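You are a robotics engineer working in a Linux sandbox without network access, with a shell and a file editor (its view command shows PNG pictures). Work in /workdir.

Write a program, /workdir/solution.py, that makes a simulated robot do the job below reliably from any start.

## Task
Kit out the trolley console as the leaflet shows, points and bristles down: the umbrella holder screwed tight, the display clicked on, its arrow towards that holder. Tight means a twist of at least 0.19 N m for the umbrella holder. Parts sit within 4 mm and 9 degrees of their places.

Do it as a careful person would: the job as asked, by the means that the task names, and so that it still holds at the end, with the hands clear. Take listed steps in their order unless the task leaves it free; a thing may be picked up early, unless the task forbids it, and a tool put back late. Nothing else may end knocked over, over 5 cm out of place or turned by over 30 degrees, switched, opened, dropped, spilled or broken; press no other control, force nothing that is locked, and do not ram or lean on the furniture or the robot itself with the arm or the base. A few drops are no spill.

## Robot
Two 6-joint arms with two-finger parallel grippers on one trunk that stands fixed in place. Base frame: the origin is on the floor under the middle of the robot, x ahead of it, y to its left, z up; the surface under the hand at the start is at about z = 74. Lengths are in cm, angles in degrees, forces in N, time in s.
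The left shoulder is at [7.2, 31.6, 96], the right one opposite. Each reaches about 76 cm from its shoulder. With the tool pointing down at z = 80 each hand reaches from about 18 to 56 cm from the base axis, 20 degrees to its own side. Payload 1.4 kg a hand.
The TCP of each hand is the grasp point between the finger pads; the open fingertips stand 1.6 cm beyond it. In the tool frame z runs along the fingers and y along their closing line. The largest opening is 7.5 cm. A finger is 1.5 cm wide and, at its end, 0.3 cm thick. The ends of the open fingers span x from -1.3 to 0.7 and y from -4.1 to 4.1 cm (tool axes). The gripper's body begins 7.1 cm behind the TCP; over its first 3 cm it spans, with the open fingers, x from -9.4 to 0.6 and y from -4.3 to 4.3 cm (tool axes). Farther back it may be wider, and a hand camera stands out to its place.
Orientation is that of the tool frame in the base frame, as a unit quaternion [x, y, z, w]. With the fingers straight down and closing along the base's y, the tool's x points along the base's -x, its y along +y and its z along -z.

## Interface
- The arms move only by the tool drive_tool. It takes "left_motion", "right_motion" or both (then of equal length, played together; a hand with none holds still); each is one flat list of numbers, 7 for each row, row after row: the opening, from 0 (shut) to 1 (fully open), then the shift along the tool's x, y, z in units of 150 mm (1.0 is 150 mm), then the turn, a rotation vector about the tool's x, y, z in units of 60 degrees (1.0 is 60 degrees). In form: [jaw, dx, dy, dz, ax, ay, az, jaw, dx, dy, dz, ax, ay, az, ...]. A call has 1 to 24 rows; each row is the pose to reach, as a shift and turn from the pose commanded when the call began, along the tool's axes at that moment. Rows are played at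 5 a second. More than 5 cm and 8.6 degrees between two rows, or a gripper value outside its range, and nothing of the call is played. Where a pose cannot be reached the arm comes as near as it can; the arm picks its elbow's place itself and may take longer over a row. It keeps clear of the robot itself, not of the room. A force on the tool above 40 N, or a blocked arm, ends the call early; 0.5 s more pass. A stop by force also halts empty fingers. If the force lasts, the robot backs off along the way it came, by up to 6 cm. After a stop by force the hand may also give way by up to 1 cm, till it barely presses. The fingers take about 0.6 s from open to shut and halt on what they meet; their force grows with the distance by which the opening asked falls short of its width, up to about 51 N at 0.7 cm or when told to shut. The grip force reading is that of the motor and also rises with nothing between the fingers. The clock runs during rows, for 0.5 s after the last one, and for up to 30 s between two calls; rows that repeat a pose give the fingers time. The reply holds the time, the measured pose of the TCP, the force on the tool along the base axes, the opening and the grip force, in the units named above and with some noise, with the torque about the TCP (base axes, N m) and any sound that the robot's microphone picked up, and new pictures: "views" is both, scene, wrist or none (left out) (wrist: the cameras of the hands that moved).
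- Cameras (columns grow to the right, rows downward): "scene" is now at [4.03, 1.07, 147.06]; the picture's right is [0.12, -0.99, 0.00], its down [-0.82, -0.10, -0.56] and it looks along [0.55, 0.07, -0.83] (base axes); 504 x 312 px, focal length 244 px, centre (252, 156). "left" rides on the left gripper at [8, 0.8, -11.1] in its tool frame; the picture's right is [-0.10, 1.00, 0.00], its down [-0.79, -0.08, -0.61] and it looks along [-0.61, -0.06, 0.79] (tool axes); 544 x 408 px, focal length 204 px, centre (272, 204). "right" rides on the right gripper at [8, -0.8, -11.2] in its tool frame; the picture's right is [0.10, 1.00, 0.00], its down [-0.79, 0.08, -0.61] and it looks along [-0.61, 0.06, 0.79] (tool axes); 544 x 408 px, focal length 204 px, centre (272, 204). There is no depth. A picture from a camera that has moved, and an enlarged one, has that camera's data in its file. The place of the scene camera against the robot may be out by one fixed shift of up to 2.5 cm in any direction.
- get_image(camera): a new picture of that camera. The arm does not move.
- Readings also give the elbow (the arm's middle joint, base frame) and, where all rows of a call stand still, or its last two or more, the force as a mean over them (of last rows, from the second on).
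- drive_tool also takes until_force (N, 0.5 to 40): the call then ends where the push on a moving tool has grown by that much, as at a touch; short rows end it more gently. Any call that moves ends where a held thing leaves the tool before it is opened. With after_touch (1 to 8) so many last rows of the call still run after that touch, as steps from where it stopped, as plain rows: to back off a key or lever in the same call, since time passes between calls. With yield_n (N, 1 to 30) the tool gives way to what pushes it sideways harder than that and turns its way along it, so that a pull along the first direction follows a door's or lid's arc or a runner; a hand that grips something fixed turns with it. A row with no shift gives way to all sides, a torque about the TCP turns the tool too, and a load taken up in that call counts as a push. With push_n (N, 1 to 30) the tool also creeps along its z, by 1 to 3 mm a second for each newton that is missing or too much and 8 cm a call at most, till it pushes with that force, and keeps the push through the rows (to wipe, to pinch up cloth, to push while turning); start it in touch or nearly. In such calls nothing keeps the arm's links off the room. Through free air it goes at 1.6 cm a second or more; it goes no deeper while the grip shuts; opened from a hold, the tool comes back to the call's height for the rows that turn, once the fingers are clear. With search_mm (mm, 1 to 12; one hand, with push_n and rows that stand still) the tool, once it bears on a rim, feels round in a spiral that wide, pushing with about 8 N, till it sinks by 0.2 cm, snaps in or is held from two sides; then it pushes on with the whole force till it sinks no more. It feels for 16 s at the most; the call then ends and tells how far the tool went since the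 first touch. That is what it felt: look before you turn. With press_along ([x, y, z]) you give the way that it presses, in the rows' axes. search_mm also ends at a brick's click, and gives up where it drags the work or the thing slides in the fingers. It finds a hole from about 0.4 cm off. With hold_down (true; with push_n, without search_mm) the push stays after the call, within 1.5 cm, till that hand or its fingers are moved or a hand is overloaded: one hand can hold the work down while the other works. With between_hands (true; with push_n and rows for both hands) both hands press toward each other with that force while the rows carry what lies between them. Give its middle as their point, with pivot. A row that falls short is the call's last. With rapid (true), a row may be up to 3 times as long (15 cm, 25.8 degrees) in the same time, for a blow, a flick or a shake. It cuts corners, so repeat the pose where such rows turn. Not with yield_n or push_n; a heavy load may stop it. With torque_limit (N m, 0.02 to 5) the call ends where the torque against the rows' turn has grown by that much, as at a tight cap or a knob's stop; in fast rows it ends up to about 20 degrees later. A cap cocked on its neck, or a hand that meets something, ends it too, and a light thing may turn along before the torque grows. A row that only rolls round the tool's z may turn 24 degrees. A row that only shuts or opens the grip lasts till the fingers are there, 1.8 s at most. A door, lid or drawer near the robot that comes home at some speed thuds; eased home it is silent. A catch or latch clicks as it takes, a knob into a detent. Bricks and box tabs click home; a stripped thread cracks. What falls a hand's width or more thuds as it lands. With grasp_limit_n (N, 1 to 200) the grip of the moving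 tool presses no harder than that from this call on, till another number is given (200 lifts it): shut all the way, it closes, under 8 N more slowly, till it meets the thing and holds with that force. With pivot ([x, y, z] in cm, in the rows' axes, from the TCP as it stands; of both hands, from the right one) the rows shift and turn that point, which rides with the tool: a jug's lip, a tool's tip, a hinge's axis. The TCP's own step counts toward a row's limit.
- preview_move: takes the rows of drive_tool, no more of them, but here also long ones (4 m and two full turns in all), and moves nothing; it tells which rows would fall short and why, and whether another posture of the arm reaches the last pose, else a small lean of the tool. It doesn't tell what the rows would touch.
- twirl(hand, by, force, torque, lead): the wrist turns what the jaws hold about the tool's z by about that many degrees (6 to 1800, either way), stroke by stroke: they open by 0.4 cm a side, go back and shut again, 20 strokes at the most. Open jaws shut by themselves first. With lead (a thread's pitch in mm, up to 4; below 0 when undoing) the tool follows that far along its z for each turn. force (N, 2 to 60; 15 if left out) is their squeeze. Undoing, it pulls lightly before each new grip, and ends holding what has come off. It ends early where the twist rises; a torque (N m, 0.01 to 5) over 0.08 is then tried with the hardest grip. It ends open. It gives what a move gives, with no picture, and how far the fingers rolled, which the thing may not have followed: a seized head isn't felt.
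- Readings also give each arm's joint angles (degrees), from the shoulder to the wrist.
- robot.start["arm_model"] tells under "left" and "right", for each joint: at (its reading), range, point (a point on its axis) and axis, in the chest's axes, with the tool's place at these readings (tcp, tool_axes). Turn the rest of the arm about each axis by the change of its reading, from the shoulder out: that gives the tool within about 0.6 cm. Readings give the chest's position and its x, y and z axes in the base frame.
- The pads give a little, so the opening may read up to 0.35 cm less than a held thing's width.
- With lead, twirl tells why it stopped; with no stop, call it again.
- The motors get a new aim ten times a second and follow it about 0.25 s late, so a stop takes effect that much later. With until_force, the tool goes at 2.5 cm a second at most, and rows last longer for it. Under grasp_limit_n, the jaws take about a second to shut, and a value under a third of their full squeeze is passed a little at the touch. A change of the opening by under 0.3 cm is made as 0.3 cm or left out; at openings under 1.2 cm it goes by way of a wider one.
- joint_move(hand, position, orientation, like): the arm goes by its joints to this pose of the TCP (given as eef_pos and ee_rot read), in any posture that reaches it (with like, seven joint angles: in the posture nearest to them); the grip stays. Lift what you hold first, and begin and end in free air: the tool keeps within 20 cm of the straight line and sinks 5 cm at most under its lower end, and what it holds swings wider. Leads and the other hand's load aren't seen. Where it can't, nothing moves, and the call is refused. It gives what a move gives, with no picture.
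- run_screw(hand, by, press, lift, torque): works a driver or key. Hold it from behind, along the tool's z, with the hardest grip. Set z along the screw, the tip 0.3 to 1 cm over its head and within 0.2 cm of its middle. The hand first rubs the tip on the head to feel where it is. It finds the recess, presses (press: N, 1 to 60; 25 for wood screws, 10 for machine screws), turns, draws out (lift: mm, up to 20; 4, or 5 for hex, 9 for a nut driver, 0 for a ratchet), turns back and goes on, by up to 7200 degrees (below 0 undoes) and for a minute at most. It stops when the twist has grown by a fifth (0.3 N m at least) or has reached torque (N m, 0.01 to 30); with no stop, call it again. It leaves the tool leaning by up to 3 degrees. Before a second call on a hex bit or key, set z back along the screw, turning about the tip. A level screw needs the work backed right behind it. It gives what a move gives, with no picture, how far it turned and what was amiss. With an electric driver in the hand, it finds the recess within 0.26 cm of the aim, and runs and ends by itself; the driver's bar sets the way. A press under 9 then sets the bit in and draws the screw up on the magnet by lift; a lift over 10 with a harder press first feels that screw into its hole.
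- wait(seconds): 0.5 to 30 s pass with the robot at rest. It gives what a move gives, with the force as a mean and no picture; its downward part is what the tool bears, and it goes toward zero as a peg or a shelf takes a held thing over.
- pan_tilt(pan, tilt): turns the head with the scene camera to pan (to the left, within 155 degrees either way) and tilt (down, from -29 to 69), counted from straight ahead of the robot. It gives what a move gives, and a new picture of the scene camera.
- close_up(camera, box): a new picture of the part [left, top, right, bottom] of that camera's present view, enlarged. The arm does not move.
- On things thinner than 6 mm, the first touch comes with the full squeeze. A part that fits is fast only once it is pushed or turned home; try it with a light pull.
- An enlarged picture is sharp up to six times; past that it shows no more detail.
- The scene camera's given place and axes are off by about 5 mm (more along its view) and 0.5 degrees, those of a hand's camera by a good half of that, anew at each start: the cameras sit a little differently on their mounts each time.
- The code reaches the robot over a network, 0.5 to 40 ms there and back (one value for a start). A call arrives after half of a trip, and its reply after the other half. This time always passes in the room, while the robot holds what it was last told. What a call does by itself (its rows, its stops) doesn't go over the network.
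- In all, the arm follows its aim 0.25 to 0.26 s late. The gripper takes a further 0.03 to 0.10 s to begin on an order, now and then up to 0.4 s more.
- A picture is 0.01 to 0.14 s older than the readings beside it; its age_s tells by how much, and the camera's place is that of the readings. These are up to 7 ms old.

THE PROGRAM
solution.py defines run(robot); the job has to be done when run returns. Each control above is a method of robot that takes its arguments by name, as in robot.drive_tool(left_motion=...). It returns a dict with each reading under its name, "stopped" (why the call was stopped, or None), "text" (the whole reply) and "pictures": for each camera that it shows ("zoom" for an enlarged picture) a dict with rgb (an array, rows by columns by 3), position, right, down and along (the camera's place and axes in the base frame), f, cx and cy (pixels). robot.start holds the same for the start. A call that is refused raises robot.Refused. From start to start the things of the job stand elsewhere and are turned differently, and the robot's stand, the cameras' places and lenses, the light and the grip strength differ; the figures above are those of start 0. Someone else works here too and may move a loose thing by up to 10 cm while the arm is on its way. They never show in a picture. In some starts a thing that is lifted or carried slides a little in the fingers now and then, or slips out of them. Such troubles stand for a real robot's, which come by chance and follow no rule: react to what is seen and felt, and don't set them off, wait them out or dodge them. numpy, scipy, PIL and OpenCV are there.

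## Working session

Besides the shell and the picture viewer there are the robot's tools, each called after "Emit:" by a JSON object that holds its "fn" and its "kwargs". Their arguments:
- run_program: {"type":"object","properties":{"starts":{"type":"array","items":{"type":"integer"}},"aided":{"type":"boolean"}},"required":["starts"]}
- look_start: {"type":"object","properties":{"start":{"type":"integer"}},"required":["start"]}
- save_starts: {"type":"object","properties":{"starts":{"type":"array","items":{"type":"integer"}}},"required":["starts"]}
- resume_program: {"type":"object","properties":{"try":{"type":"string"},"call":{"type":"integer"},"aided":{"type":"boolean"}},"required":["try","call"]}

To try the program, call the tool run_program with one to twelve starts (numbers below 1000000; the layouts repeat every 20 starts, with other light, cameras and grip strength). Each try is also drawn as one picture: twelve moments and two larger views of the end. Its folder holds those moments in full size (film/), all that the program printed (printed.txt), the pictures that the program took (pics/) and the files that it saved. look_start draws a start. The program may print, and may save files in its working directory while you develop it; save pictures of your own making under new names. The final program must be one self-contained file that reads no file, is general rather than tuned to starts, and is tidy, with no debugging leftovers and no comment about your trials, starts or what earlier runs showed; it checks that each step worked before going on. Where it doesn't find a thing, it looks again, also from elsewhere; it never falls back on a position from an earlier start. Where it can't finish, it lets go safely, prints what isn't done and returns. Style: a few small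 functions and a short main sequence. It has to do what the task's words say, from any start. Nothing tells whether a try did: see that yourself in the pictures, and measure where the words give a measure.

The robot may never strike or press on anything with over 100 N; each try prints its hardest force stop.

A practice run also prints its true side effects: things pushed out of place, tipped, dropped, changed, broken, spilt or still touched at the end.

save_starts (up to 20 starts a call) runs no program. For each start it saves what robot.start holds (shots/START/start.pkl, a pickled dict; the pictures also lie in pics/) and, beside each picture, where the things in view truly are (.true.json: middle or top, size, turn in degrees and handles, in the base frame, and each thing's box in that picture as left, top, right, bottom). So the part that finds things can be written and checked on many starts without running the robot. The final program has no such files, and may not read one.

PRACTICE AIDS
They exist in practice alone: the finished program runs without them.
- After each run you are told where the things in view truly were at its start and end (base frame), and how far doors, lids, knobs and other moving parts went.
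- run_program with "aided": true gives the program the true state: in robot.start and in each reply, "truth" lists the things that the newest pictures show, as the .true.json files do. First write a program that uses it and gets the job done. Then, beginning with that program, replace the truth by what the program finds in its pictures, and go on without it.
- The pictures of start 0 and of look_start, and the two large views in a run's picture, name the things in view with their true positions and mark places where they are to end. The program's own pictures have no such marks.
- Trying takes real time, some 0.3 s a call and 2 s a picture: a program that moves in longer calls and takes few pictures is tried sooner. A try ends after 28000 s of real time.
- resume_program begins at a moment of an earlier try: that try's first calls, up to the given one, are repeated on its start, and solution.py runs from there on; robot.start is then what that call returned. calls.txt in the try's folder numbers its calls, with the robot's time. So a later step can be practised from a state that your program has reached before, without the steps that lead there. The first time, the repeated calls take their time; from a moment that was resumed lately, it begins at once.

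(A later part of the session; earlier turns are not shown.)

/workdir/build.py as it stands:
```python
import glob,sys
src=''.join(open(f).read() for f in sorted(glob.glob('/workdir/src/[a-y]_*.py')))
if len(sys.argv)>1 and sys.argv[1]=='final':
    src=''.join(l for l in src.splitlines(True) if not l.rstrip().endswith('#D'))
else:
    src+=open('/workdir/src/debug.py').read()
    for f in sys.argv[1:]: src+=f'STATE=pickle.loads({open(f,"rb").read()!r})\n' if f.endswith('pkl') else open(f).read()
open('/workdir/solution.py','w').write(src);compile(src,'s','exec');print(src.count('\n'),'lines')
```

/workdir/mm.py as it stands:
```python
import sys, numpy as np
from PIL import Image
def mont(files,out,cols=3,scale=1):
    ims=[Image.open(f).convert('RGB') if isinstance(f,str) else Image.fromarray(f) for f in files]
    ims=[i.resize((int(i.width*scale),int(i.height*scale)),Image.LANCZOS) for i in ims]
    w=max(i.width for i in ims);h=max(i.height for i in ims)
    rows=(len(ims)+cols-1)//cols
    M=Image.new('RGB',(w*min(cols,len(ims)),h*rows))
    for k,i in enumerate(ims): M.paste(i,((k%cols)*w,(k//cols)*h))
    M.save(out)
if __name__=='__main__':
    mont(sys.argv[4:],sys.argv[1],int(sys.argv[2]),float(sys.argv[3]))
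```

Emit:
{"fn": "resume_program", "kwargs": {"try": "057_start180", "call": 502, "aided": true}}

```text
start 180: the program ran to its end; ended at 1383 s after 549 calls; force stops 1, the hardest at 46 N; side effects: none; picture: runs/058_start180/film.png
truly, at the start (base frame, cm): trolley console middle [54.5, 10.0, 76.4], turned -90.0 degrees; match ball middle [55.8, 34.0, 78.0], turned -166.0 degrees; match ball middle [52.8, 46.1, 78.0], turned -116.0 degrees; match ball middle [54.3, 40.0, 78.0], turned -66.0 degrees; long tee middle [36.4, 42.4, 77.9], turned -76.0 degrees; long tee middle [38.5, 33.9, 77.9], turned -76.0 degrees; long tee middle [39.5, 29.6, 77.9], turned -76.0 degrees; long tee middle [41.8, 39.2, 77.9], turned -76.0 degrees; short tee middle [37.4, 38.2, 77.1], turned -76.0 degrees; short tee middle [40.8, 43.5, 77.1], turned -76.0 degrees; score pencil middle [42.8, 35.0, 78.9], turned -76.0 degrees; marker pen middle [43.9, 30.7, 79.2], turned -76.0 degrees; marker chip middle [48.7, 34.1, 76.4], turned -76.0 degrees; marker chip middle [46.6, 42.9, 76.4], turned -76.0 degrees; pitch fork middle [39.9, -20.0, 78.2], turned -62.0 degrees; groove cleaner middle [42.2, -24.5, 78.9], turned -62.0 degrees
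truly, at the end (base frame, cm): trolley console middle [39.3, 2.8, 76.4], turned -91.0 degrees; match ball middle [34.1, 13.0, 78.1], turned -106.0 degrees; match ball middle [39.6, 13.0, 78.1], turned -56.0 degrees; match ball middle [44.9, 12.8, 78.1], turned -6.0 degrees; long tee middle [32.8, 2.9, 78.3], turned 54.0 degrees; long tee middle [32.7, 0.0, 78.3], turned -46.0 degrees; short tee middle [32.6, -5.6, 77.5], turned 150.0 degrees; score pencil middle [40.6, 8.2, 79.3], turned -125.0 degrees; marker pen middle [44.4, 8.1, 79.6], turned 111.0 degrees; marker chip middle [48.7, 34.1, 76.4], turned -76.0 degrees; marker chip middle [46.6, 42.9, 76.4], turned -76.0 degrees; pitch fork middle [39.7, -20.4, 78.2], turned -65.0 degrees; groove cleaner middle [42.0, -24.9, 78.9], turned -58.0 degrees; laser finder middle [41.5, 1.7, 79.9], turned -91.0 degrees; score card middle [46.1, 1.2, 80.3], turned -91.0 degrees; distance display middle [39.5, -7.6, 78.5], turned -91.0 degrees
```

```bash
cd /workdir && cp final_v57.py solution.py; W=90 ./rc 180 058 | grep -v "merit -1" | grep -v "sought 0" | uniq | head -80; ./lg 180 058 | grep -E "NOCARD|VERD"; python3 mm.py /tmp/a.jpg 3 1.0 $(ls runs/058_start180/s0*.jpg | tail -9)
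```

```text
 sought 17.80 [53.84 14.72 74.36] [-.94 .34 .] [18 14 0 0 5 0]
score pencil heading 195 lean -58.00 merit 106.73 0 3.50
gripped .55 50.90
PUT score pencil True
short tee 1 heading 0 lean 8.00 merit 127.91 0 3.50
gripped .95 51.00
DROP at [54.78 17.32 75.63] .96
===== fallen call 570 clock 804.10
 sought 14.58 [52.08 18.48 74.56] [-.87 .5 .] [15 4 0 0 0 0]
Trouble: the short tee 1 is out of reach
short tee 1 heading 180 lean -50.00 merit 192.39 0 3.50
home [-1. . .] 163.22 183
gripped .99 50.90
 set down [-.15 .02 .01 -.11 -.25 .12] [-3.7 -.6 3.9]
short tee 1 heading 0 lean 66.00 merit 116.49 0 3.50
gripped .99 50.60
 TEXT 657 stopped in row 2 (left hand): the force on the tool passed its limit at 46 N (th
Trouble: the short tee 1 does not sit right
short tee 1 heading 60 lean 8.00 merit 128.19 0 3.50
gripped .97 51.00
PUT short tee 1 True
long tee 1 heading 345 lean 8.00 merit 128.40 0 3.50
gripped .97 50.60
DROP at [56.06 14.15 75.69] .96
===== fallen call 729 clock 989.90
 sought 3.18 [53.13 15.17 74.56] [.92 -.39 -.] [0 0 3 3 0 3]
Trouble: the long tee 1 is out of reach
long tee 1 heading 0 lean 50.00 merit 197.40 0 3.50
home [-1. . .] 164.14 185
gripped .00 39.30
Trouble: the long tee 1 is not where it was
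 sought 12.85 [50.71 16.77 74.56] [-.85 .53 .] [13 5 0 0 0 0]
long tee 1 heading 180 lean -50.00 merit 115.23 0 3.50
gripped .99 50.70
Trouble: the long tee 1 is not seen in the fingers
 set down [-.09 .02 -.05 .29 .08 -.33] [-4.5 1.7 4.8]
 sought 9.16 [51.07 16.75 74.56] [-.88 .47 -.] [9 5 0 0 -7 -21]
long tee 1 heading 180 lean -50.00 merit 109.17 0 3.50
gripped .99 51.00
PUT long tee 1 True
long tee 2 heading 165 lean 8.00 merit 127.02 0 3.50
gripped .98 51.20
DROP at [45.17 21.29 75.6] .96
===== fallen call 934 clock 1251.50
 sought 11.03 [42.03 20.77 74.56] [-.99 .15 -.] [11 5 0 0 -20 -22]
Trouble: the long tee 2 is out of reach
long tee 2 heading 180 lean -50.00 merit 191.38 0 3.50
home [-1. . .] 169.03 181
gripped .99 51.10
 set down [-.06 .05 -.07 .09 .17 -.08] [-.2 .1 2.1]
long tee 2 heading 0 lean 74.00 merit 116.08 0 3.50
gripped .99 51.00
PUT long tee 2 True
real 614.17 cpu 93.54 pics 279
VERDICT ? ? 1 1 1 ? ? 1 1 ? ? ? ? 1 ? 1 1 ? ?
```

```bash
cd /workdir && python3 mm.py /tmp/a.jpg 1 2 $(ls -t runs/058_start180/pics/*zoom.png | head -1); python3 build.py final; awk 'length>120{print FILENAME": "FNR": "length}' solution.py; grep -nE "say\(|keep\(|#D|snapshot|checkpoint|traceback|stand_up" solution.py; python3 -c "import solution"; cp solution.py final_v59.py; cp -r src src_v59
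```

```text
1726 lines
```

View /tmp/a.jpg

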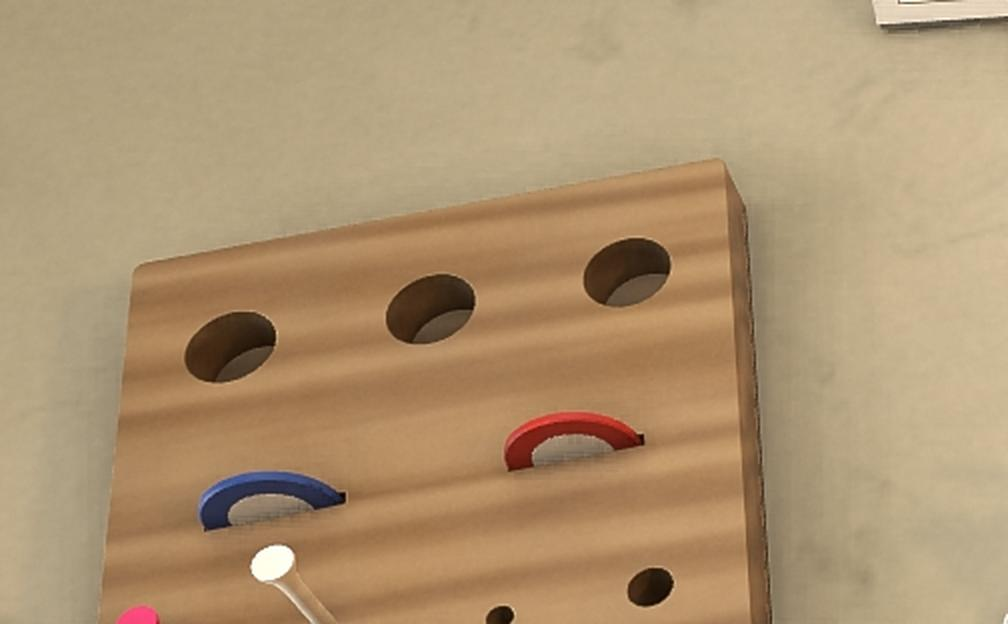

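```bash
cd /workdir && python3 mm.py /tmp/a.jpg 1 2 runs/058_start180/pics/$(ls runs/058_start180/pics | grep zoom.png | sort -n | tail -1); df -h /workdir | tail -1; cmp solution.py final_v59.py
```

```text
/dev/vda        252G  8.7G   73G  11% /
```

View /tmp/a.jpg

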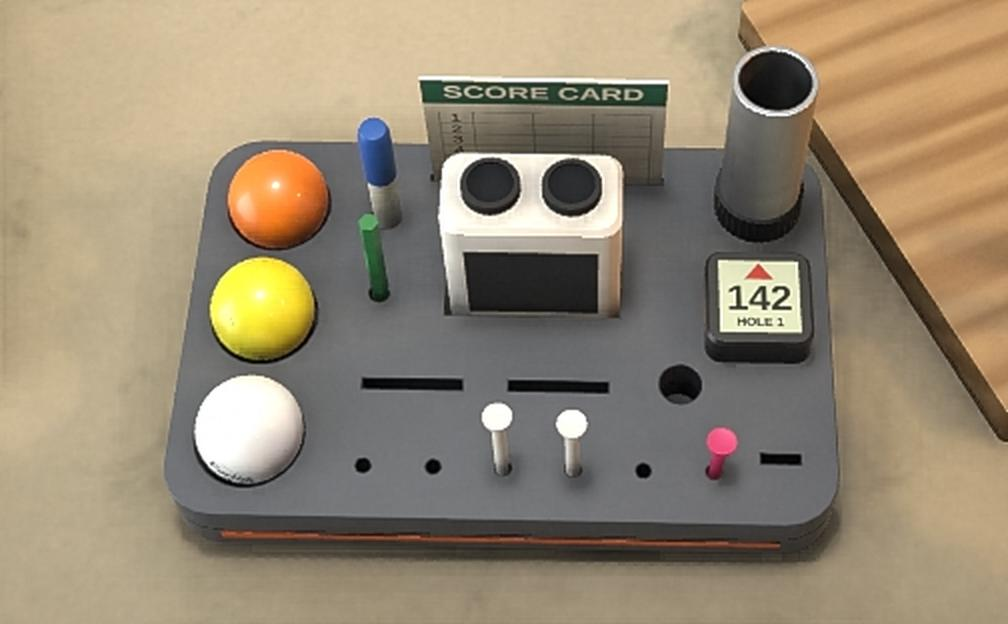

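Emit:
{"fn": "run_program", "kwargs": {"starts": [200,201,202,203,204,205,206,207,208,209]}}

```text
start 200: the program ran to its end; ended at 1199 s after 1004 calls; force stops 0; side effects: none; picture: runs/059_start200/film.png
truly, at the start (base frame, cm): trolley console middle [54.5, 10.0, 76.4], turned -90.0 degrees; match ball middle [55.8, 34.0, 78.0], turned -166.0 degrees; match ball middle [52.8, 46.1, 78.0], turned -116.0 degrees; match ball middle [54.3, 40.0, 78.0], turned -66.0 degrees; long tee middle [36.4, 42.4, 77.9], turned -76.0 degrees; long tee middle [38.5, 33.9, 77.9], turned -76.0 degrees; long tee middle [39.5, 29.6, 77.9], turned -76.0 degrees; long tee middle [41.8, 39.2, 77.9], turned -76.0 degrees; short tee middle [37.4, 38.2, 77.1], turned -76.0 degrees; short tee middle [40.8, 43.5, 77.1], turned -76.0 degrees; score pencil middle [42.8, 35.0, 78.9], turned -76.0 degrees; marker pen middle [43.9, 30.7, 79.2], turned -76.0 degrees; marker chip middle [48.7, 34.1, 76.4], turned -76.0 degrees; marker chip middle [46.6, 42.9, 76.4], turned -76.0 degrees; pitch fork middle [39.9, -20.0, 78.2], turned -62.0 degrees; groove cleaner middle [42.2, -24.5, 78.9], turned -62.0 degrees
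truly, at the end (base frame, cm): trolley console middle [38.1, 2.9, 76.4], turned -95.0 degrees; match ball middle [33.6, 13.6, 78.1], turned 115.0 degrees; match ball middle [39.0, 13.0, 78.1], turned 149.0 degrees; match ball middle [44.4, 12.7, 78.1], turned -175.0 degrees; long tee middle [31.8, 6.3, 78.3], turned -111.0 degrees; long tee middle [31.4, 3.4, 78.3], turned -110.0 degrees; long tee middle [31.3, 0.6, 78.3], turned -81.0 degrees; long tee middle [32.0, 8.9, 78.3], turned -110.0 degrees; short tee middle [31.0, -2.2, 77.5], turned -126.0 degrees; score pencil middle [39.8, 8.3, 79.3], turned -110.0 degrees; marker pen middle [43.5, 7.9, 79.6], turned 145.0 degrees; marker chip middle [35.5, 7.1, 78.0], turned -96.0 degrees; marker chip middle [34.9, 1.1, 78.0], turned -95.0 degrees; pitch fork middle [31.2, -7.7, 78.6], turned 85.0 degrees; groove cleaner middle [34.6, -4.0, 79.4], turned -104.0 degrees; laser finder middle [40.2, 1.6, 79.9], turned -96.0 degrees
Trouble: the display is not where it was
Trouble: the display is out of reach
Trouble: the display is out of reach
Trouble: the display is out of reach
The console is kitted out.

start 201: the program ran to its end; ended at 1180 s after 991 calls; force stops 0; side effects: none; picture: runs/059_start201/film.png
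truly, at the start (base frame, cm): trolley console middle [59.0, 1.9, 76.4], turned -156.0 degrees; match ball middle [61.3, 26.7, 78.0], turned 177.0 degrees; match ball middle [61.9, 39.1, 78.0], turned -133.0 degrees; match ball middle [61.6, 32.9, 78.0], turned -83.0 degrees; long tee middle [45.1, 40.2, 77.9], turned -93.0 degrees; long tee middle [44.7, 31.4, 77.9], turned -93.0 degrees; long tee middle [44.5, 27.0, 77.9], turned -93.0 degrees; long tee middle [49.4, 35.6, 77.9], turned -93.0 degrees; short tee middle [44.9, 35.8, 77.1], turned -93.0 degrees; short tee middle [49.6, 40.0, 77.1], turned -93.0 degrees; score pencil middle [49.2, 31.3, 78.9], turned -93.0 degrees; marker pen middle [49.0, 26.8, 79.2], turned -93.0 degrees; marker chip middle [54.6, 28.7, 76.4], turned -93.0 degrees; marker chip middle [55.0, 37.7, 76.4], turned -93.0 degrees; pitch fork middle [45.6, -22.3, 78.2], turned -88.0 degrees; groove cleaner middle [45.7, -27.3, 78.9], turned -88.0 degrees
truly, at the end (base frame, cm): trolley console middle [42.5, -2.8, 76.4], turned -96.0 degrees; match ball middle [38.2, 8.0, 78.1], turned -123.0 degrees; match ball middle [43.7, 7.3, 78.1], turned -106.0 degrees; match ball middle [49.0, 6.7, 78.1], turned 153.0 degrees; long tee middle [36.3, 0.6, 78.3], turned 39.0 degrees; long tee middle [36.0, -2.2, 78.3], turned 39.0 degrees; long tee middle [35.7, -5.1, 78.3], turned -110.0 degrees; long tee middle [36.7, 3.4, 78.3], turned 39.0 degrees; short tee middle [35.3, -7.8, 77.5], turned -127.0 degrees; score pencil middle [44.5, 2.5, 79.2], turned 38.0 degrees; marker pen middle [48.1, 2.1, 79.6], turned -67.0 degrees; marker chip middle [40.1, 1.4, 78.0], turned -97.0 degrees; marker chip middle [39.4, -4.6, 78.0], turned -96.0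 degrees; pitch fork middle [35.4, -13.3, 78.6], turned 83.0 degrees; groove cleaner middle [38.9, -9.7, 79.4], turned -108.0 degrees; laser finder middle [44.5, -4.1, 79.9], turned -96.0 degrees
Trouble: the display is not where it was
Trouble: the long tee 1 does not sit right
The console is kitted out.

start 202: the program ran to its end; ended at 986 s after 807 calls; force stops 1, the hardest at 42 N; side effects: none; picture: runs/059_start202/film.png
truly, at the start (base frame, cm): trolley console middle [44.1, 1.9, 76.4], turned 9.0 degrees; match ball middle [49.2, 19.9, 78.0], turned 176.0 degrees; match ball middle [50.1, 32.3, 78.0], turned -134.0 degrees; match ball middle [49.6, 26.1, 78.0], turned -84.0 degrees; long tee middle [33.4, 33.9, 77.9], turned -94.0 degrees; long tee middle [32.7, 25.2, 77.9], turned -94.0 degrees; long tee middle [32.4, 20.8, 77.9], turned -94.0 degrees; long tee middle [37.5, 29.2, 77.9], turned -94.0 degrees; short tee middle [33.0, 29.6, 77.1], turned -94.0 degrees; short tee middle [37.9, 33.6, 77.1], turned -94.0 degrees; score pencil middle [37.1, 24.9, 78.9], turned -94.0 degrees; marker pen middle [36.9, 20.4, 79.2], turned -94.0 degrees; marker chip middle [42.5, 22.2, 76.4], turned -94.0 degrees; marker chip middle [43.2, 31.2, 76.4], turned -94.0 degrees; pitch fork middle [38.6, -20.1, 78.2], turned -113.0 degrees; groove cleaner middle [36.6, -24.6, 78.9], turned -113.0 degrees
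truly, at the end (base frame, cm): trolley console middle [41.4, -0.6, 76.4], turned -103.0 degrees; match ball middle [38.5, 10.4, 78.1], turned -148.0 degrees; match ball middle [43.6, 9.3, 78.1], turned -113.0 degrees; match ball middle [49.0, 8.2, 78.1], turned -33.0 degrees; long tee middle [35.6, 3.4, 78.3], turned -57.0 degrees; long tee middle [34.9, 0.8, 78.3], turned -57.0 degrees; long tee middle [34.3, -2.0, 78.3], turned -147.0 degrees; long tee middle [36.2, 6.2, 78.3], turned -58.0 degrees; short tee middle [33.1, -7.5, 77.5], turned -88.0 degrees; short tee middle [33.7, -4.7, 77.5], turned -133.0 degrees; score pencil middle [43.7, 4.6, 79.2], turned -58.0 degrees; marker pen middle [47.5, 3.6, 79.6], turned -103.0 degrees; marker chip middle [39.4, 3.9, 78.0], turned -103.0 degrees; marker chip middle [38.0, -2.0, 78.0], turned -102.0 degrees; pitch fork middle [33.0, -10.2, 78.6], turned -104.0 degrees; groove cleaner middle [37.0, -7.1, 79.4], turned -73.0 degrees
The console is kitted out.

start 203: the program ran to its end; ended at 1082 s after 851 calls; force stops 0; side effects: none; picture: runs/059_start203/film.png
truly, at the start (base frame, cm): trolley console middle [64.1, -7.3, 76.4], turned -162.0 degrees; match ball middle [61.0, 12.2, 78.0], turned 172.0 degrees; match ball middle [62.7, 24.5, 78.0], turned -138.0 degrees; match ball middle [61.9, 18.3, 78.0], turned -88.0 degrees; long tee middle [46.1, 27.1, 77.9], turned -98.0 degrees; long tee middle [44.9, 18.4, 77.9], turned -98.0 degrees; long tee middle [44.3, 14.0, 77.9], turned -98.0 degrees; long tee middle [49.9, 22.1, 77.9], turned -98.0 degrees; short tee middle [45.5, 22.7, 77.1], turned -98.0 degrees; short tee middle [50.5, 26.5, 77.1], turned -98.0 degrees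; score pencil middle [49.3, 17.9, 78.9], turned -98.0 degrees; marker pen middle [48.8, 13.4, 79.2], turned -98.0 degrees; marker chip middle [54.5, 14.8, 76.4], turned -98.0 degrees; marker chip middle [55.7, 23.7, 76.4], turned -98.0 degrees; pitch fork middle [47.4, -31.9, 78.2], turned -81.0 degrees; groove cleaner middle [48.1, -36.9, 78.9], turned -81.0 degrees
truly, at the end (base frame, cm): trolley console middle [46.4, -4.5, 76.4], turned -94.0 degrees; match ball middle [41.8, 6.1, 78.1], turned -170.0 degrees; match ball middle [47.1, 5.7, 78.1], turned -89.0 degrees; match ball middle [52.4, 5.3, 78.1], turned -143.0 degrees; long tee middle [39.9, -1.3, 78.3], turned 41.0 degrees; long tee middle [39.8, -4.1, 78.3], turned -109.0 degrees; long tee middle [39.5, -6.8, 78.3], turned -109.0 degrees; long tee middle [40.1, 1.5, 78.3], turned 41.0 degrees; short tee middle [39.4, -9.7, 77.5], turned 146.0 degrees; score pencil middle [48.0, 0.9, 79.3], turned -19.0 degrees; marker pen middle [51.8, 0.6, 79.6], turned -65.0 degrees; marker chip middle [43.7, -0.3, 78.0], turned -95.0 degrees; marker chip middle [43.3, -6.3, 78.0], turned -94.0 degrees; pitch fork middle [39.5, -15.2, 78.6], turned 84.0 degrees; groove cleaner middle [43.0, -11.4, 79.4], turned -130.0 degrees; laser finder middle [48.4, -5.7, 79.9], turned -95.0 degrees
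The console is kitted out.

start 204: the program ran to its end; ended at 1148 s after 915 calls; force stops 0; side effects: none; picture: runs/059_start204/film.png
truly, at the start (base frame, cm): trolley console middle [60.4, -5.0, 76.4], turned -166.0 degrees; match ball middle [64.7, 14.8, 78.0], turned -178.0 degrees; match ball middle [64.3, 27.2, 78.0], turned -128.0 degrees; match ball middle [64.5, 21.0, 78.0], turned -78.0 degrees; long tee middle [47.5, 27.0, 77.9], turned -88.0 degrees; long tee middle [47.8, 18.2, 77.9], turned -88.0 degrees; long tee middle [48.0, 13.8, 77.9], turned -88.0 degrees; long tee middle [52.1, 22.8, 77.9], turned -88.0 degrees; short tee middle [47.6, 22.6, 77.1], turned -88.0 degrees; short tee middle [52.0, 27.2, 77.1], turned -88.0 degrees; score pencil middle [52.2, 18.5, 78.9], turned -88.0 degrees; marker pen middle [52.5, 14.0, 79.2], turned -88.0 degrees; marker chip middle [57.9, 16.4, 76.4], turned -88.0 degrees; marker chip middle [57.5, 25.4, 76.4], turned -88.0 degrees; pitch fork middle [38.3, -25.4, 78.2], turned -89.0 degrees; groove cleaner middle [38.3, -30.4, 78.9], turned -89.0 degrees
truly, at the end (base frame, cm): trolley console middle [43.6, -4.0, 76.4], turned -95.0 degrees; match ball middle [39.0, 6.5, 78.1], turned 173.0 degrees; match ball middle [44.4, 6.2, 78.1], turned -119.0 degrees; match ball middle [49.8, 5.7, 78.1], turned -174.0 degrees; long tee middle [37.2, -0.9, 78.3], turned -35.0 degrees; long tee middle [36.9, -3.5, 78.3], turned -35.0 degrees; long tee middle [36.7, -6.4, 78.3], turned 175.0 degrees; long tee middle [37.5, 1.9, 78.3], turned -35.0 degrees; short tee middle [36.6, -9.2, 77.5], turned 71.0 degrees; score pencil middle [45.1, 1.3, 79.2], turned -36.0 degrees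; marker pen middle [49.0, 1.1, 79.6], turned -140.0 degrees; marker chip middle [41.0, 0.2, 78.0], turned -94.0 degrees; marker chip middle [40.4, -6.1, 78.0], turned 85.0 degrees; pitch fork middle [36.7, -14.7, 78.6], turned 84.0 degrees; groove cleaner middle [40.2, -11.0, 79.4], turned -123.0 degrees; laser finder middle [45.7, -5.2, 79.9], turned -95.0 degrees
The console is kitted out.

start 205: the program ran to its end; ended at 1020 s after 787 calls; force stops 0; side effects: none; picture: runs/059_start205/film.png
truly, at the start (base frame, cm): trolley console middle [52.0, -3.8, 76.4], turned -5.0 degrees; match ball middle [62.9, 12.9, 78.0], turned 173.0 degrees; match ball middle [64.3, 25.2, 78.0], turned -137.0 degrees; match ball middle [63.6, 19.1, 78.0], turned -87.0 degrees; long tee middle [47.7, 27.6, 77.9], turned -97.0 degrees; long tee middle [46.7, 18.9, 77.9], turned -97.0 degrees; long tee middle [46.1, 14.5, 77.9], turned -97.0 degrees; long tee middle [51.6, 22.7, 77.9], turned -97.0 degrees; short tee middle [47.2, 23.2, 77.1], turned -97.0 degrees; short tee middle [52.2, 27.1, 77.1], turned -97.0 degrees; score pencil middle [51.1, 18.4, 78.9], turned -97.0 degrees; marker pen middle [50.6, 14.0, 79.2], turned -97.0 degrees; marker chip middle [56.3, 15.5, 76.4], turned -97.0 degrees; marker chip middle [57.4, 24.4, 76.4], turned -97.0 degrees; pitch fork middle [38.5, -21.8, 78.2], turned -103.0 degrees; groove cleaner middle [37.3, -26.6, 78.9], turned -103.0 degrees
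truly, at the end (base frame, cm): trolley console middle [40.8, -2.6, 76.4], turned -94.0 degrees; match ball middle [36.2, 8.0, 78.1], turned -180.0 degrees; match ball middle [41.5, 7.6, 78.1], turned -134.0 degrees; match ball middle [47.1, 7.3, 78.1], turned -173.0 degrees; long tee middle [34.5, 0.7, 78.3], turned 56.0 degrees; long tee middle [34.3, -2.1, 78.3], turned 56.0 degrees; long tee middle [34.0, -4.9, 78.3], turned -94.0 degrees; long tee middle [34.7, 3.5, 78.3], turned 56.0 degrees; short tee middle [33.9, -7.8, 77.5], turned 71.0 degrees; score pencil middle [42.4, 2.9, 79.3], turned 56.0 degrees; marker pen middle [46.2, 2.6, 79.6], turned -52.0 degrees; marker chip middle [38.1, 1.6, 78.0], turned -94.0 degrees; marker chip middle [37.7, -4.7, 78.0], turned 86.0 degrees; pitch fork middle [33.9, -13.3, 78.6], turned -95.0 degrees; groove cleaner middle [37.5, -9.6, 79.4], turned 26.0 degrees; laser finder middle [43.0, -3.8, 79.9], turned -95.0 degrees
The console is kitted out.

start 206: the program ran to its end; ended at 1187 s after 991 calls; force stops 0; side effects: none; picture: runs/059_start206/film.png
truly, at the start (base frame, cm): trolley console middle [64.2, -3.8, 76.4], turned 95.0 degrees; match ball middle [53.9, 19.6, 78.0], turned 147.0 degrees; match ball middle [60.6, 30.0, 78.0], turned -163.0 degrees; match ball middle [57.2, 24.8, 78.0], turned -113.0 degrees; long tee middle [46.7, 39.5, 77.9], turned -123.0 degrees; long tee middle [42.0, 32.1, 77.9], turned -123.0 degrees; long tee middle [39.6, 28.4, 77.9], turned -123.0 degrees; long tee middle [48.1, 33.3, 77.9], turned -123.0 degrees; short tee middle [50.5, 37.0, 77.1], turned -123.0 degrees; score pencil middle [45.7, 29.8, 78.9], turned -123.0 degrees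; marker pen middle [43.3, 25.9, 79.2], turned -123.0 degrees; marker chip middle [49.1, 24.8, 76.4], turned -123.0 degrees; marker chip middle [54.0, 32.3, 76.4], turned -123.0 degrees; groove cleaner middle [54.6, -29.2, 78.9], turned -108.0 degrees; laser finder middle [66.8, -29.2, 81.5], turned -108.0 degrees; score card middle [71.2, -38.7, 79.9], turned -108.0 degrees
truly, at the end (base frame, cm): trolley console middle [43.6, -3.4, 76.4], turned -94.0 degrees; match ball middle [38.9, 7.3, 78.1], turned 175.0 degrees; match ball middle [44.4, 6.8, 78.1], turned -120.0 degrees; match ball middle [49.9, 6.4, 78.1], turned 159.0 degrees; long tee middle [37.3, -0.1, 78.3], turned -19.0 degrees; long tee middle [37.0, -3.0, 78.3], turned -19.0 degrees; long tee middle [36.9, -5.8, 78.3], turned -168.0 degrees; long tee middle [37.4, 2.6, 78.3], turned -16.0 degrees; short tee middle [36.4, -11.4, 77.5], turned 101.0 degrees; short tee middle [36.6, -8.6, 77.5], turned -125.0 degrees; score pencil middle [45.1, 2.0, 79.2], turned -19.0 degrees; marker pen middle [49.0, 1.7, 79.6], turned -128.0 degrees; marker chip middle [40.9, 0.5, 78.0], turned 85.0 degrees; marker chip middle [40.4, -5.4, 78.0], turned 86.0 degrees; pitch fork middle [36.7, -14.1, 78.6], turned -95.0 degrees; groove cleaner middle [40.3, -10.4, 79.4], turned -93.0 degrees
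Trouble: the display is not where it was
The console is kitted out.

start 207: the program ran to its end; ended at 1139 s after 892 calls; force stops 0; side effects: none; picture: runs/059_start207/film.png
truly, at the start (base frame, cm): trolley console middle [60.7, -6.3, 76.4], turned 104.0 degrees; match ball middle [56.9, 17.0, 78.0], turned 180.0 degrees; match ball middle [57.0, 29.4, 78.0], turned -130.0 degrees; match ball middle [57.0, 23.2, 78.0], turned -80.0 degrees; long tee middle [40.2, 29.8, 77.9], turned -90.0 degrees; long tee middle [40.1, 21.0, 77.9], turned -90.0 degrees; long tee middle [40.1, 16.6, 77.9], turned -90.0 degrees; long tee middle [44.7, 25.4, 77.9], turned -90.0 degrees; short tee middle [40.2, 25.4, 77.1], turned -90.0 degrees; short tee middle [44.7, 29.8, 77.1], turned -90.0 degrees; score pencil middle [44.6, 21.1, 78.9], turned -90.0 degrees; marker pen middle [44.6, 16.6, 79.2], turned -90.0 degrees; marker chip middle [50.1, 18.8, 76.4], turned -90.0 degrees; marker chip middle [50.2, 27.8, 76.4], turned -90.0 degrees; pitch fork middle [54.0, -29.7, 78.2], turned -115.0 degrees; groove cleaner middle [51.8, -34.2, 78.9], turned -115.0 degrees
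truly, at the end (base frame, cm): trolley console middle [43.2, -3.7, 76.4], turned -95.0 degrees; match ball middle [38.8, 7.0, 78.1], turned 69.0 degrees; match ball middle [44.2, 6.4, 78.1], turned -61.0 degrees; match ball middle [49.5, 5.9, 78.1], turned -25.0 degrees; long tee middle [36.9, -0.3, 78.3], turned -111.0 degrees; long tee middle [36.6, -3.1, 78.3], turned -111.0 degrees; long tee middle [36.4, -6.0, 78.3], turned -80.0 degrees; long tee middle [37.2, 2.4, 78.3], turned -111.0 degrees; short tee middle [36.1, -8.7, 77.5], turned 85.0 degrees; score pencil middle [44.9, 1.8, 79.3], turned -111.0 degrees; marker pen middle [48.7, 1.3, 79.6], turned 145.0 degrees; marker chip middle [40.6, 0.5, 78.0], turned -96.0 degrees; marker chip middle [40.1, -5.4, 78.0], turned -95.0 degrees; pitch fork middle [36.1, -14.2, 78.6], turned -96.0 degrees; groove cleaner middle [39.7, -10.6, 79.4], turned 44.0 degrees; laser finder middle [45.3, -4.8, 79.9], turned -95.0 degrees
The console is kitted out.

start 208: the program ran to its end; ended at 1037 s after 808 calls; force stops 0; side effects: none; picture: runs/059_start208/film.png
truly, at the start (base frame, cm): trolley console middle [52.7, 2.4, 76.4], turned -87.0 degrees; match ball middle [55.5, 25.3, 78.0], turned 179.0 degrees; match ball middle [55.7, 37.7, 78.0], turned -131.0 degrees; match ball middle [55.6, 31.5, 78.0], turned -81.0 degrees; long tee middle [38.9, 38.4, 77.9], turned -91.0 degrees; long tee middle [38.8, 29.6, 77.9], turned -91.0 degrees; long tee middle [38.7, 25.2, 77.9], turned -91.0 degrees; long tee middle [43.3, 33.9, 77.9], turned -91.0 degrees; short tee middle [38.8, 34.0, 77.1], turned -91.0 degrees; short tee middle [43.4, 38.3, 77.1], turned -91.0 degrees;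 score pencil middle [43.2, 29.6, 78.9], turned -91.0 degrees; marker pen middle [43.2, 25.1, 79.2], turned -91.0 degrees; marker chip middle [48.7, 27.2, 76.4], turned -91.0 degrees; marker chip middle [48.9, 36.2, 76.4], turned -91.0 degrees; pitch fork middle [35.1, -25.7, 78.2], turned -67.0 degrees; groove cleaner middle [37.0, -30.3, 78.9], turned -67.0 degrees
truly, at the end (base frame, cm): trolley console middle [38.8, -1.5, 76.4], turned -92.0 degrees; match ball middle [33.8, 8.8, 78.1], turned -138.0 degrees; match ball middle [39.2, 8.7, 78.1], turned -102.0 degrees; match ball middle [44.6, 8.3, 78.1], turned -45.0 degrees; long tee middle [32.4, 1.5, 78.3], turned 13.0 degrees; long tee middle [32.2, -1.3, 78.3], turned 13.0 degrees; long tee middle [32.2, -4.2, 78.3], turned -133.0 degrees; long tee middle [32.5, 4.3, 78.3], turned 20.0 degrees; short tee middle [32.0, -9.7, 77.5], turned -167.0 degrees; short tee middle [32.0, -6.9, 77.5], turned -138.0 degrees; score pencil middle [40.3, 4.0, 79.3], turned 13.0 degrees; marker pen middle [44.1, 3.9, 79.6], turned -107.0 degrees; marker chip middle [36.0, 2.6, 78.0], turned -93.0 degrees; marker chip middle [35.8, -3.4, 78.0], turned -92.0 degrees; pitch fork middle [32.5, -12.4, 78.6], turned 88.0 degrees; groove cleaner middle [35.8, -8.6, 79.4], turned -122.0 degrees
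The console is kitted out.

start 209: the program ran to its end; ended at 1190 s after 905 calls; force stops 0; side effects: none; picture: runs/059_start209/film.png
truly, at the start (base frame, cm): trolley console middle [60.2, -2.2, 76.4], turned 90.0 degrees; match ball middle [59.5, 19.7, 78.0], turned 151.0 degrees; match ball middle [65.6, 30.5, 78.0], turned -159.0 degrees; match ball middle [62.6, 25.1, 78.0], turned -109.0 degrees; long tee middle [51.2, 39.1, 77.9], turned -119.0 degrees; long tee middle [46.8, 31.4, 77.9], turned -119.0 degrees; long tee middle [44.7, 27.6, 77.9], turned -119.0 degrees; long tee middle [52.9, 33.1, 77.9], turned -119.0 degrees; short tee middle [49.0, 35.3, 77.1], turned -119.0 degrees; short tee middle [55.1, 36.9, 77.1], turned -119.0 degrees; score pencil middle [50.7, 29.3, 78.9], turned -119.0 degrees; marker pen middle [48.6, 25.4, 79.2], turned -119.0 degrees; marker chip middle [58.9, 32.4, 76.4], turned -119.0 degrees; pitch fork middle [40.2, -30.1, 78.2], turned -73.0 degrees; groove cleaner middle [41.6, -34.9, 78.9], turned -73.0 degrees; laser finder middle [51.6, -28.0, 81.5], turned -73.0 degrees
truly, at the end (base frame, cm): trolley console middle [43.8, -2.6, 76.4], turned -94.0 degrees; match ball middle [39.2, 8.0, 78.1], turned 176.0 degrees; match ball middle [44.5, 7.5, 78.1], turned 180.0 degrees; match ball middle [50.0, 7.2, 78.1], turned 109.0 degrees; long tee middle [37.5, 0.6, 78.3], turned 21.0 degrees; long tee middle [37.2, -2.2, 78.3], turned 22.0 degrees; long tee middle [36.9, -5.0, 78.3], turned -128.0 degrees; long tee middle [37.6, 3.4, 78.3], turned 15.0 degrees; short tee middle [36.6, -10.6, 77.5], turned 100.0 degrees; short tee middle [36.8, -7.8, 77.5], turned -125.0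 degrees; score pencil middle [45.3, 2.7, 79.2], turned 25.0 degrees; marker pen middle [49.2, 2.4, 79.6], turned -79.0 degrees; marker chip middle [41.1, 1.3, 78.0], turned 85.0 degrees; marker chip middle [40.6, -4.7, 78.0], turned 86.0 degrees; pitch fork middle [36.9, -13.3, 78.6], turned 85.0 degrees; groove cleaner middle [40.4, -9.6, 79.4], turned -101.0 degrees
The console is kitted out.
```

```bash
cd /workdir && cmp solution.py final_v59.py && echo same && ls runs | tail -15 && cat ends.py && cat audit.py | head -80
```

```text
same
054_start186
055_start135
056_start135
057_start180
058_start180
059_start200
059_start201
059_start202
059_start203
059_start204
059_start205
059_start206
059_start207
059_start208
059_start209
import sys,glob
from PIL import Image,ImageDraw
fs=sorted(glob.glob(f'runs/{sys.argv[1]}_start*/film.png'))
W,H=520,340
o=Image.new('RGB',(3*W,(len(fs)+2)//3*H))
for k,f in enumerate(fs):
    im=Image.open(f).convert('RGB').crop((190,755,450,925)).resize((W,H),Image.LANCZOS)
    ImageDraw.Draw(im).text((4,4),f.split('/')[1],fill=(255,0,0))
    o.paste(im,(k%3*W,k//3*H))
o.save('/tmp/ends.jpg',quality=92)
"""Kit out the golf trolley console in the order of its leaflet.

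Each thing is a shape model whose edges are fitted to the pictures. The same fits show where the hands truly are,
so each arm learns how its readings err. The console is first slid to where both arms reach it. Then each part is
taken, measured in the fingers, lowered into its place by feel, and looked at again.
"""
from functools import lru_cache
from itertools import product

import cv2
import numpy as np
from scipy import ndimage
from scipy.linalg import block_diag
from scipy.sparse import csr_matrix
from scipy.sparse.csgraph import dijkstra
from scipy.spatial import ConvexHull, KDTree
from scipy.spatial.transform import Rotation

TABLE = 74.0
GIVE = 0.011  # cm by which a hand gives way to a newton, unseen by the readings
WRIST_GIVE = np.array([0, 0, 0, 5.7, 5.7, 5.7])  # degrees for a N m
TIGHT = 0.45  # N m as read, which includes the wrist's own friction
UP, FLAT = np.array([0.0, 0.0, 1.0]), np.array([1.0, 1.0, 0.0])


# ---------------------------------------------------------------- poses (4 x 4, cm and degrees)

def pose(at=(0, 0, 0), yaw=0.0, pitch=0.0, roll=0.0):
    """The pose turned about z, then y, then x; any of the arguments may be an array."""
    angles = np.stack(np.broadcast_arrays(yaw, pitch, roll, np.asarray(at)[..., 0])[:3], -1)
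    T = np.zeros(angles.shape[:-1] + (4, 4))
    T[..., :3, :3] = Rotation.from_euler("ZYX", angles.reshape(-1, 3), True).as_matrix().reshape(T.shape[:-2] + (3, 3))
    T[..., :3, 3] = at
    T[..., 3, 3] = 1
    return T


inv = np.linalg.inv


def norm(v):
    return np.linalg.norm(v, axis=-1)


def unit(v):
    return v / (norm(v)[..., None] + 1e-12)


def wrap(angle):
    return (angle + 180) % 360 - 180


def carry(T, points):
    """The points (n x 3) in the frame in which T is given."""
    return np.asarray(points) @ np.swapaxes(T[..., :3, :3], -1, -2) + T[..., None, :3, 3]


def shifted(T, by):
    return pose(by) @ T


def yaw_of(T):
    return np.degrees(np.arctan2(T[..., 1, 0], T[..., 0, 0]))


def upright(T, height):
    return pose([T[0, 3], T[1, 3], height], yaw_of(T))


def step(x):
    """The pose for six numbers: a shift and a rotation vector in radians."""
    T = np.eye(4)
    T[:3, :3], T[:3, 3] = Rotation.from_rotvec(x[3:]).as_matrix(), x[:3]
    return T


def step_between(A, B):
    D = inv(A) @ B
    return np.r_[D[:3, 3], Rotation.from_matrix(D[:3, :3]).as_rotvec()]
```

```bash
cd /workdir && python3 ends.py 059; ls runs/059_start200; ls runs/059_start200/pics | tail -8; for s in 200 201 202 206; do echo == $s; cat runs/059_start$s/printed.txt | tail -20; done; diff audit.py final_v59.py | head -150
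```

```text
calls.txt
film
film.png
pics
printed.txt
solution.py
985_zoom.json
985_zoom.png
986_zoom.json
986_zoom.png
988_zoom.json
988_zoom.png
989_zoom.json
989_zoom.png
== 200
Trouble: the display is not where it was
Trouble: the display is out of reach
Trouble: the display is out of reach
Trouble: the display is out of reach
The console is kitted out.
== 201
Trouble: the display is not where it was
Trouble: the long tee 1 does not sit right
The console is kitted out.
== 202
The console is kitted out.
== 206
Trouble: the display is not where it was
The console is kitted out.
333a334
> FALLS = [(90, 0), (-90, 0), (0, 90), (0, -90), (180, 0)]  # pitch and roll of a box that has fallen over
344d344
<         self.rests = [pose()] * (at[2] > 1) + [pose(width / 2 * UP, pitch=90)] * (headings is ANY_WAY and height > 4)
346a347,354
>         self.thickness, self.stands, self.vain_searches = min(width, self.length), at[2] == BLOCK_TOP, 0
>         falls = FALLS[:1] * (height > 4) if headings is ANY_WAY else FALLS[:4 + (height < 4)] * self.stands
>         self.rests = [self.resting(*turn) for turn in [(0, 0)] * (at[2] > 1) + falls]
> 
>     def resting(self, pitch, roll):
>         """The pose in which the part, so turned, rests on the ground with its middle over the origin."""
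>         T = pose(pitch=pitch, roll=roll) @ pose(-self.length / 2 * UP)
>         return shifted(T, -min(carry(T, solid.points)[:, 2].min() for solid in self.solids) * UP)
360c368
<         return spread(0.4 * FLAT, 3 * UP) if self.home[2, 3] == BLOCK_TOP else spread(0.06 * FLAT, 2.5)
---
>         return spread(0.4 * FLAT, 3 * UP) if self.stands else spread(0.06 * FLAT, 2.5)
544a553,556
>     def evidence(self, share):
>         """By how many edges more than this share of them are seen; the first few edges prove nothing."""
>         return (self.seen - share) * max(sum(len(e.points) for e in self.edges) - 25, 0)
> 
830,832c842,845
<     def confirm(self, part, doubt):
<         """Fit a part in a near picture from above; tells how well it is seen."""
<         fit = Fit([self.from_above(part.middle, 8)], [part], self.besides([part]), pose(part.middle), doubt)
---
>     def confirm(self, part, doubt, arm=None):
>         """Fit a part in a near picture, from above or by a hand's camera."""
>         view = self.from_hand(arm, part.middle, 8) if arm else self.from_above(part.middle, 8)
>         fit = Fit([view], [part], self.besides([part]), pose(part.middle), doubt)
834c847
<         return fit.seen
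---
>         return fit
847c860
<     def lay_down(self, part, guess):
---
>     def lay_down(self, part, guess, eye):
851c864
<             ray = part.middle - self.overview.camera[:3, 3]
---
>             ray = part.middle - eye
855a869,883
>     def spot(self, part, at, arm=None):
>         """Search round a point of the table for a part that lies loose; tells whether it was found."""
>         view, nowhere, level = self.from_hand(arm) if arm else self.from_above(at, 16), (5 * part.stands, part.pose), []
>         view.ignore([*self.besides([part]), self.leaflet])
>         for rest in part.rests:
>             for guess in likely_poses(view, [part], shifted(rest, at), (16, 23), 0.35):
>                 self.lay_down(part, guess, view.camera[:3, 3])
>                 level.append((self.confirm(part, spread([0.3, 0.3, 0.05], [2, 2, 5]), arm), part.pose))
>         found = [(fit.evidence(0.55), T) for fit, T in level]
>         for _, part.pose in sorted(level, key=lambda f: -f[0].evidence(0.2))[:4 * part.stands]:  # a box may lie tilted
>             fit = [self.confirm(part, spread([1, 1, 2], 18), arm) for _ in range(5)][-1]
>             found.append((fit.evidence(0.63), part.pose))
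>         evidence, part.pose = max([nowhere, *found], key=lambda f: f[0])
>         return evidence > nowhere[0]
> 
857,858c885,886
<         """Find a lost part: in its place, where it waited, near where it was last, or anywhere on the table."""
<         last, part.missing = part.middle, False
---
>         """Look for a lost part in its place, where it waited, where it was last, and all over the table."""
>         last = part.middle
860c888
<             return
---
>             return True
862,876c890,894
<         if self.confirm(part, spread([0.2, 0.2, 0.4], 3)) > 0.5:
<             return
<         part.parent = None
<         for x, y in [last[:2]] + [(self.table_edge + x, y) for x in (16, 44) for y in (0, 40, -40)]:
<             view, found = self.from_above([x, y, TABLE], 16), []
<             view.ignore([*self.besides([part]), self.leaflet])
<             for rest in part.rests:
<                 for guess in likely_poses(view, [part], shifted(rest, [x, y, TABLE]), (16, 23), 0.35):
<                     self.lay_down(part, guess)
<                     found.append((self.confirm(part, spread([0.3, 0.3, 0.05], [2, 2, 5])), part.pose))
<             seen, part.pose = max(found, key=lambda f: f[0])
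<             if seen > 0.55:
<                 return
<         part.pose = pose(last * FLAT)
<         raise Missing(part)
---
>         if self.confirm(part, spread([0.2, 0.2, 0.4], 3)).seen > 0.5:
>             return True
>         part.parent, part.local = None, pose(last * FLAT)
>         points = [last[:2]] + [(self.table_edge + x, y) for x in (16, 44) for y in (0, 40, -40)]
>         return any(self.spot(part, [x, y, TABLE]) for x, y in points)
921a940,943
>         if fit.seen < 0.65 and self.card in things:  # the card may lean the other way in its slot by now
>             firm = [thing for thing in things if thing is not self.card]
>             second = Fit([view], firm, self.besides(firm + arm.limbs), arm.pose, doubt)
>             fit = second if second.seen > fit.seen + 0.1 else fit
950c972
< SLANTS = np.array([50, 58, 66, 74, -50, -58, -66])
---
> SLANTS = np.r_[50:180:8, -50:-180:-8]
981c1003
<     points = carry(tools[able], gripper_points(opening, 0.5))
---
>     points = carry(tools[able], gripper_points(min(opening, 7.5), 0.5))
999,1000c1021,1025
<     leans, pad = (SLANTS, pose([0, 0, 1.95 - part.width / 2])) if part.lying else (LEANS, PAD)
<     return tool_pose(part.height * UP, np.array(part.headings)[:, None], leans) @ inv(pad)
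---
>     headings, half = np.array(part.headings)[:, None], part.thickness / 2
>     if not part.lying:
>         return tool_pose(part.height * UP, headings, LEANS) @ inv(PAD)
>     options = tool_pose(min(part.height, part.length - half) * UP, headings, SLANTS) @ pose(min(half - 1.95, -0.6) * UP)
>     return options[:, carry(inv(options[0]), part.points)[..., 2].min(-1) > -5.5]
1031,1036c1056,1082
< def homing_merits(bench, arm, part, options):
<     """Poses in which a part may stand where it waited, and their merits for each grip: the less turned, the better."""
<     yaws = np.arange(-90, 91, 15)
<     homes = part.block.pose @ part.home @ pose(yaw=yaws)
<     able = merit(bench, arm, homes @ options[..., None, :, :], part.width + 1.0, [part]) > 0
<     return homes, np.where(able, 100 - abs(yaws), -1)
---
> def settable(bench, arm, part, homes, options):
>     """Whether a part can be set down by each grip in each of some poses."""
>     return merit(bench, arm, homes @ options[..., None, :, :], part.width + 1.0, [part]) > 0
> 
> 
> def resting_places(bench, arm, part):
>     """Poses in which a dropped part may be set down, with merits above zero for those from which it can be placed.
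> 
>     A box or ball goes back to where it waited, at best upright and unturned; a rod is only turned where it lies.
>     """
>     turns = np.concatenate([pose(yaw=ANY_WAY) @ rest for rest in part.rests])
>     if part.stands or not part.lying:
>         return part.block.pose @ part.home @ turns, np.where(turns[:, 2, 2] > 0.9, 200 - abs(yaw_of(turns)) / 4, -1)
>     homes = shifted(turns, part.middle - part.thickness / 2 * UP)
>     homes = homes[clearance(bench.besides([part]), carry(homes, part.points) + UP, 1) > 0.4]
>     ways = (settable(bench, arm, part, homes, grips(part))[placing_merits(bench, arm, part) > 0]).sum(0)
>     return homes, np.where(ways, 180 + ways, -1)
> 
> 
> def homing_merits(bench, arm, part):
>     """Resting places, their merits and the grips' merits: the fewer new grips are needed after them, the better."""
>     homes, value = resting_places(bench, arm, part)
>     able = settable(bench, arm, part, homes, grips(part))
>     for _ in range(3):
>         by_grip = np.where(able, value, -1).max(-1)
>         value = np.maximum(value, np.where(able, by_grip[..., None] - 50, -1).max((0, 1)))
>     return homes, value, by_grip
1310a1357
>     across = thing.pose[:3, :3] @ (grip[:3, 1] * FLAT) * (thing.parent is None)  # a loose thing may lie tilted
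```

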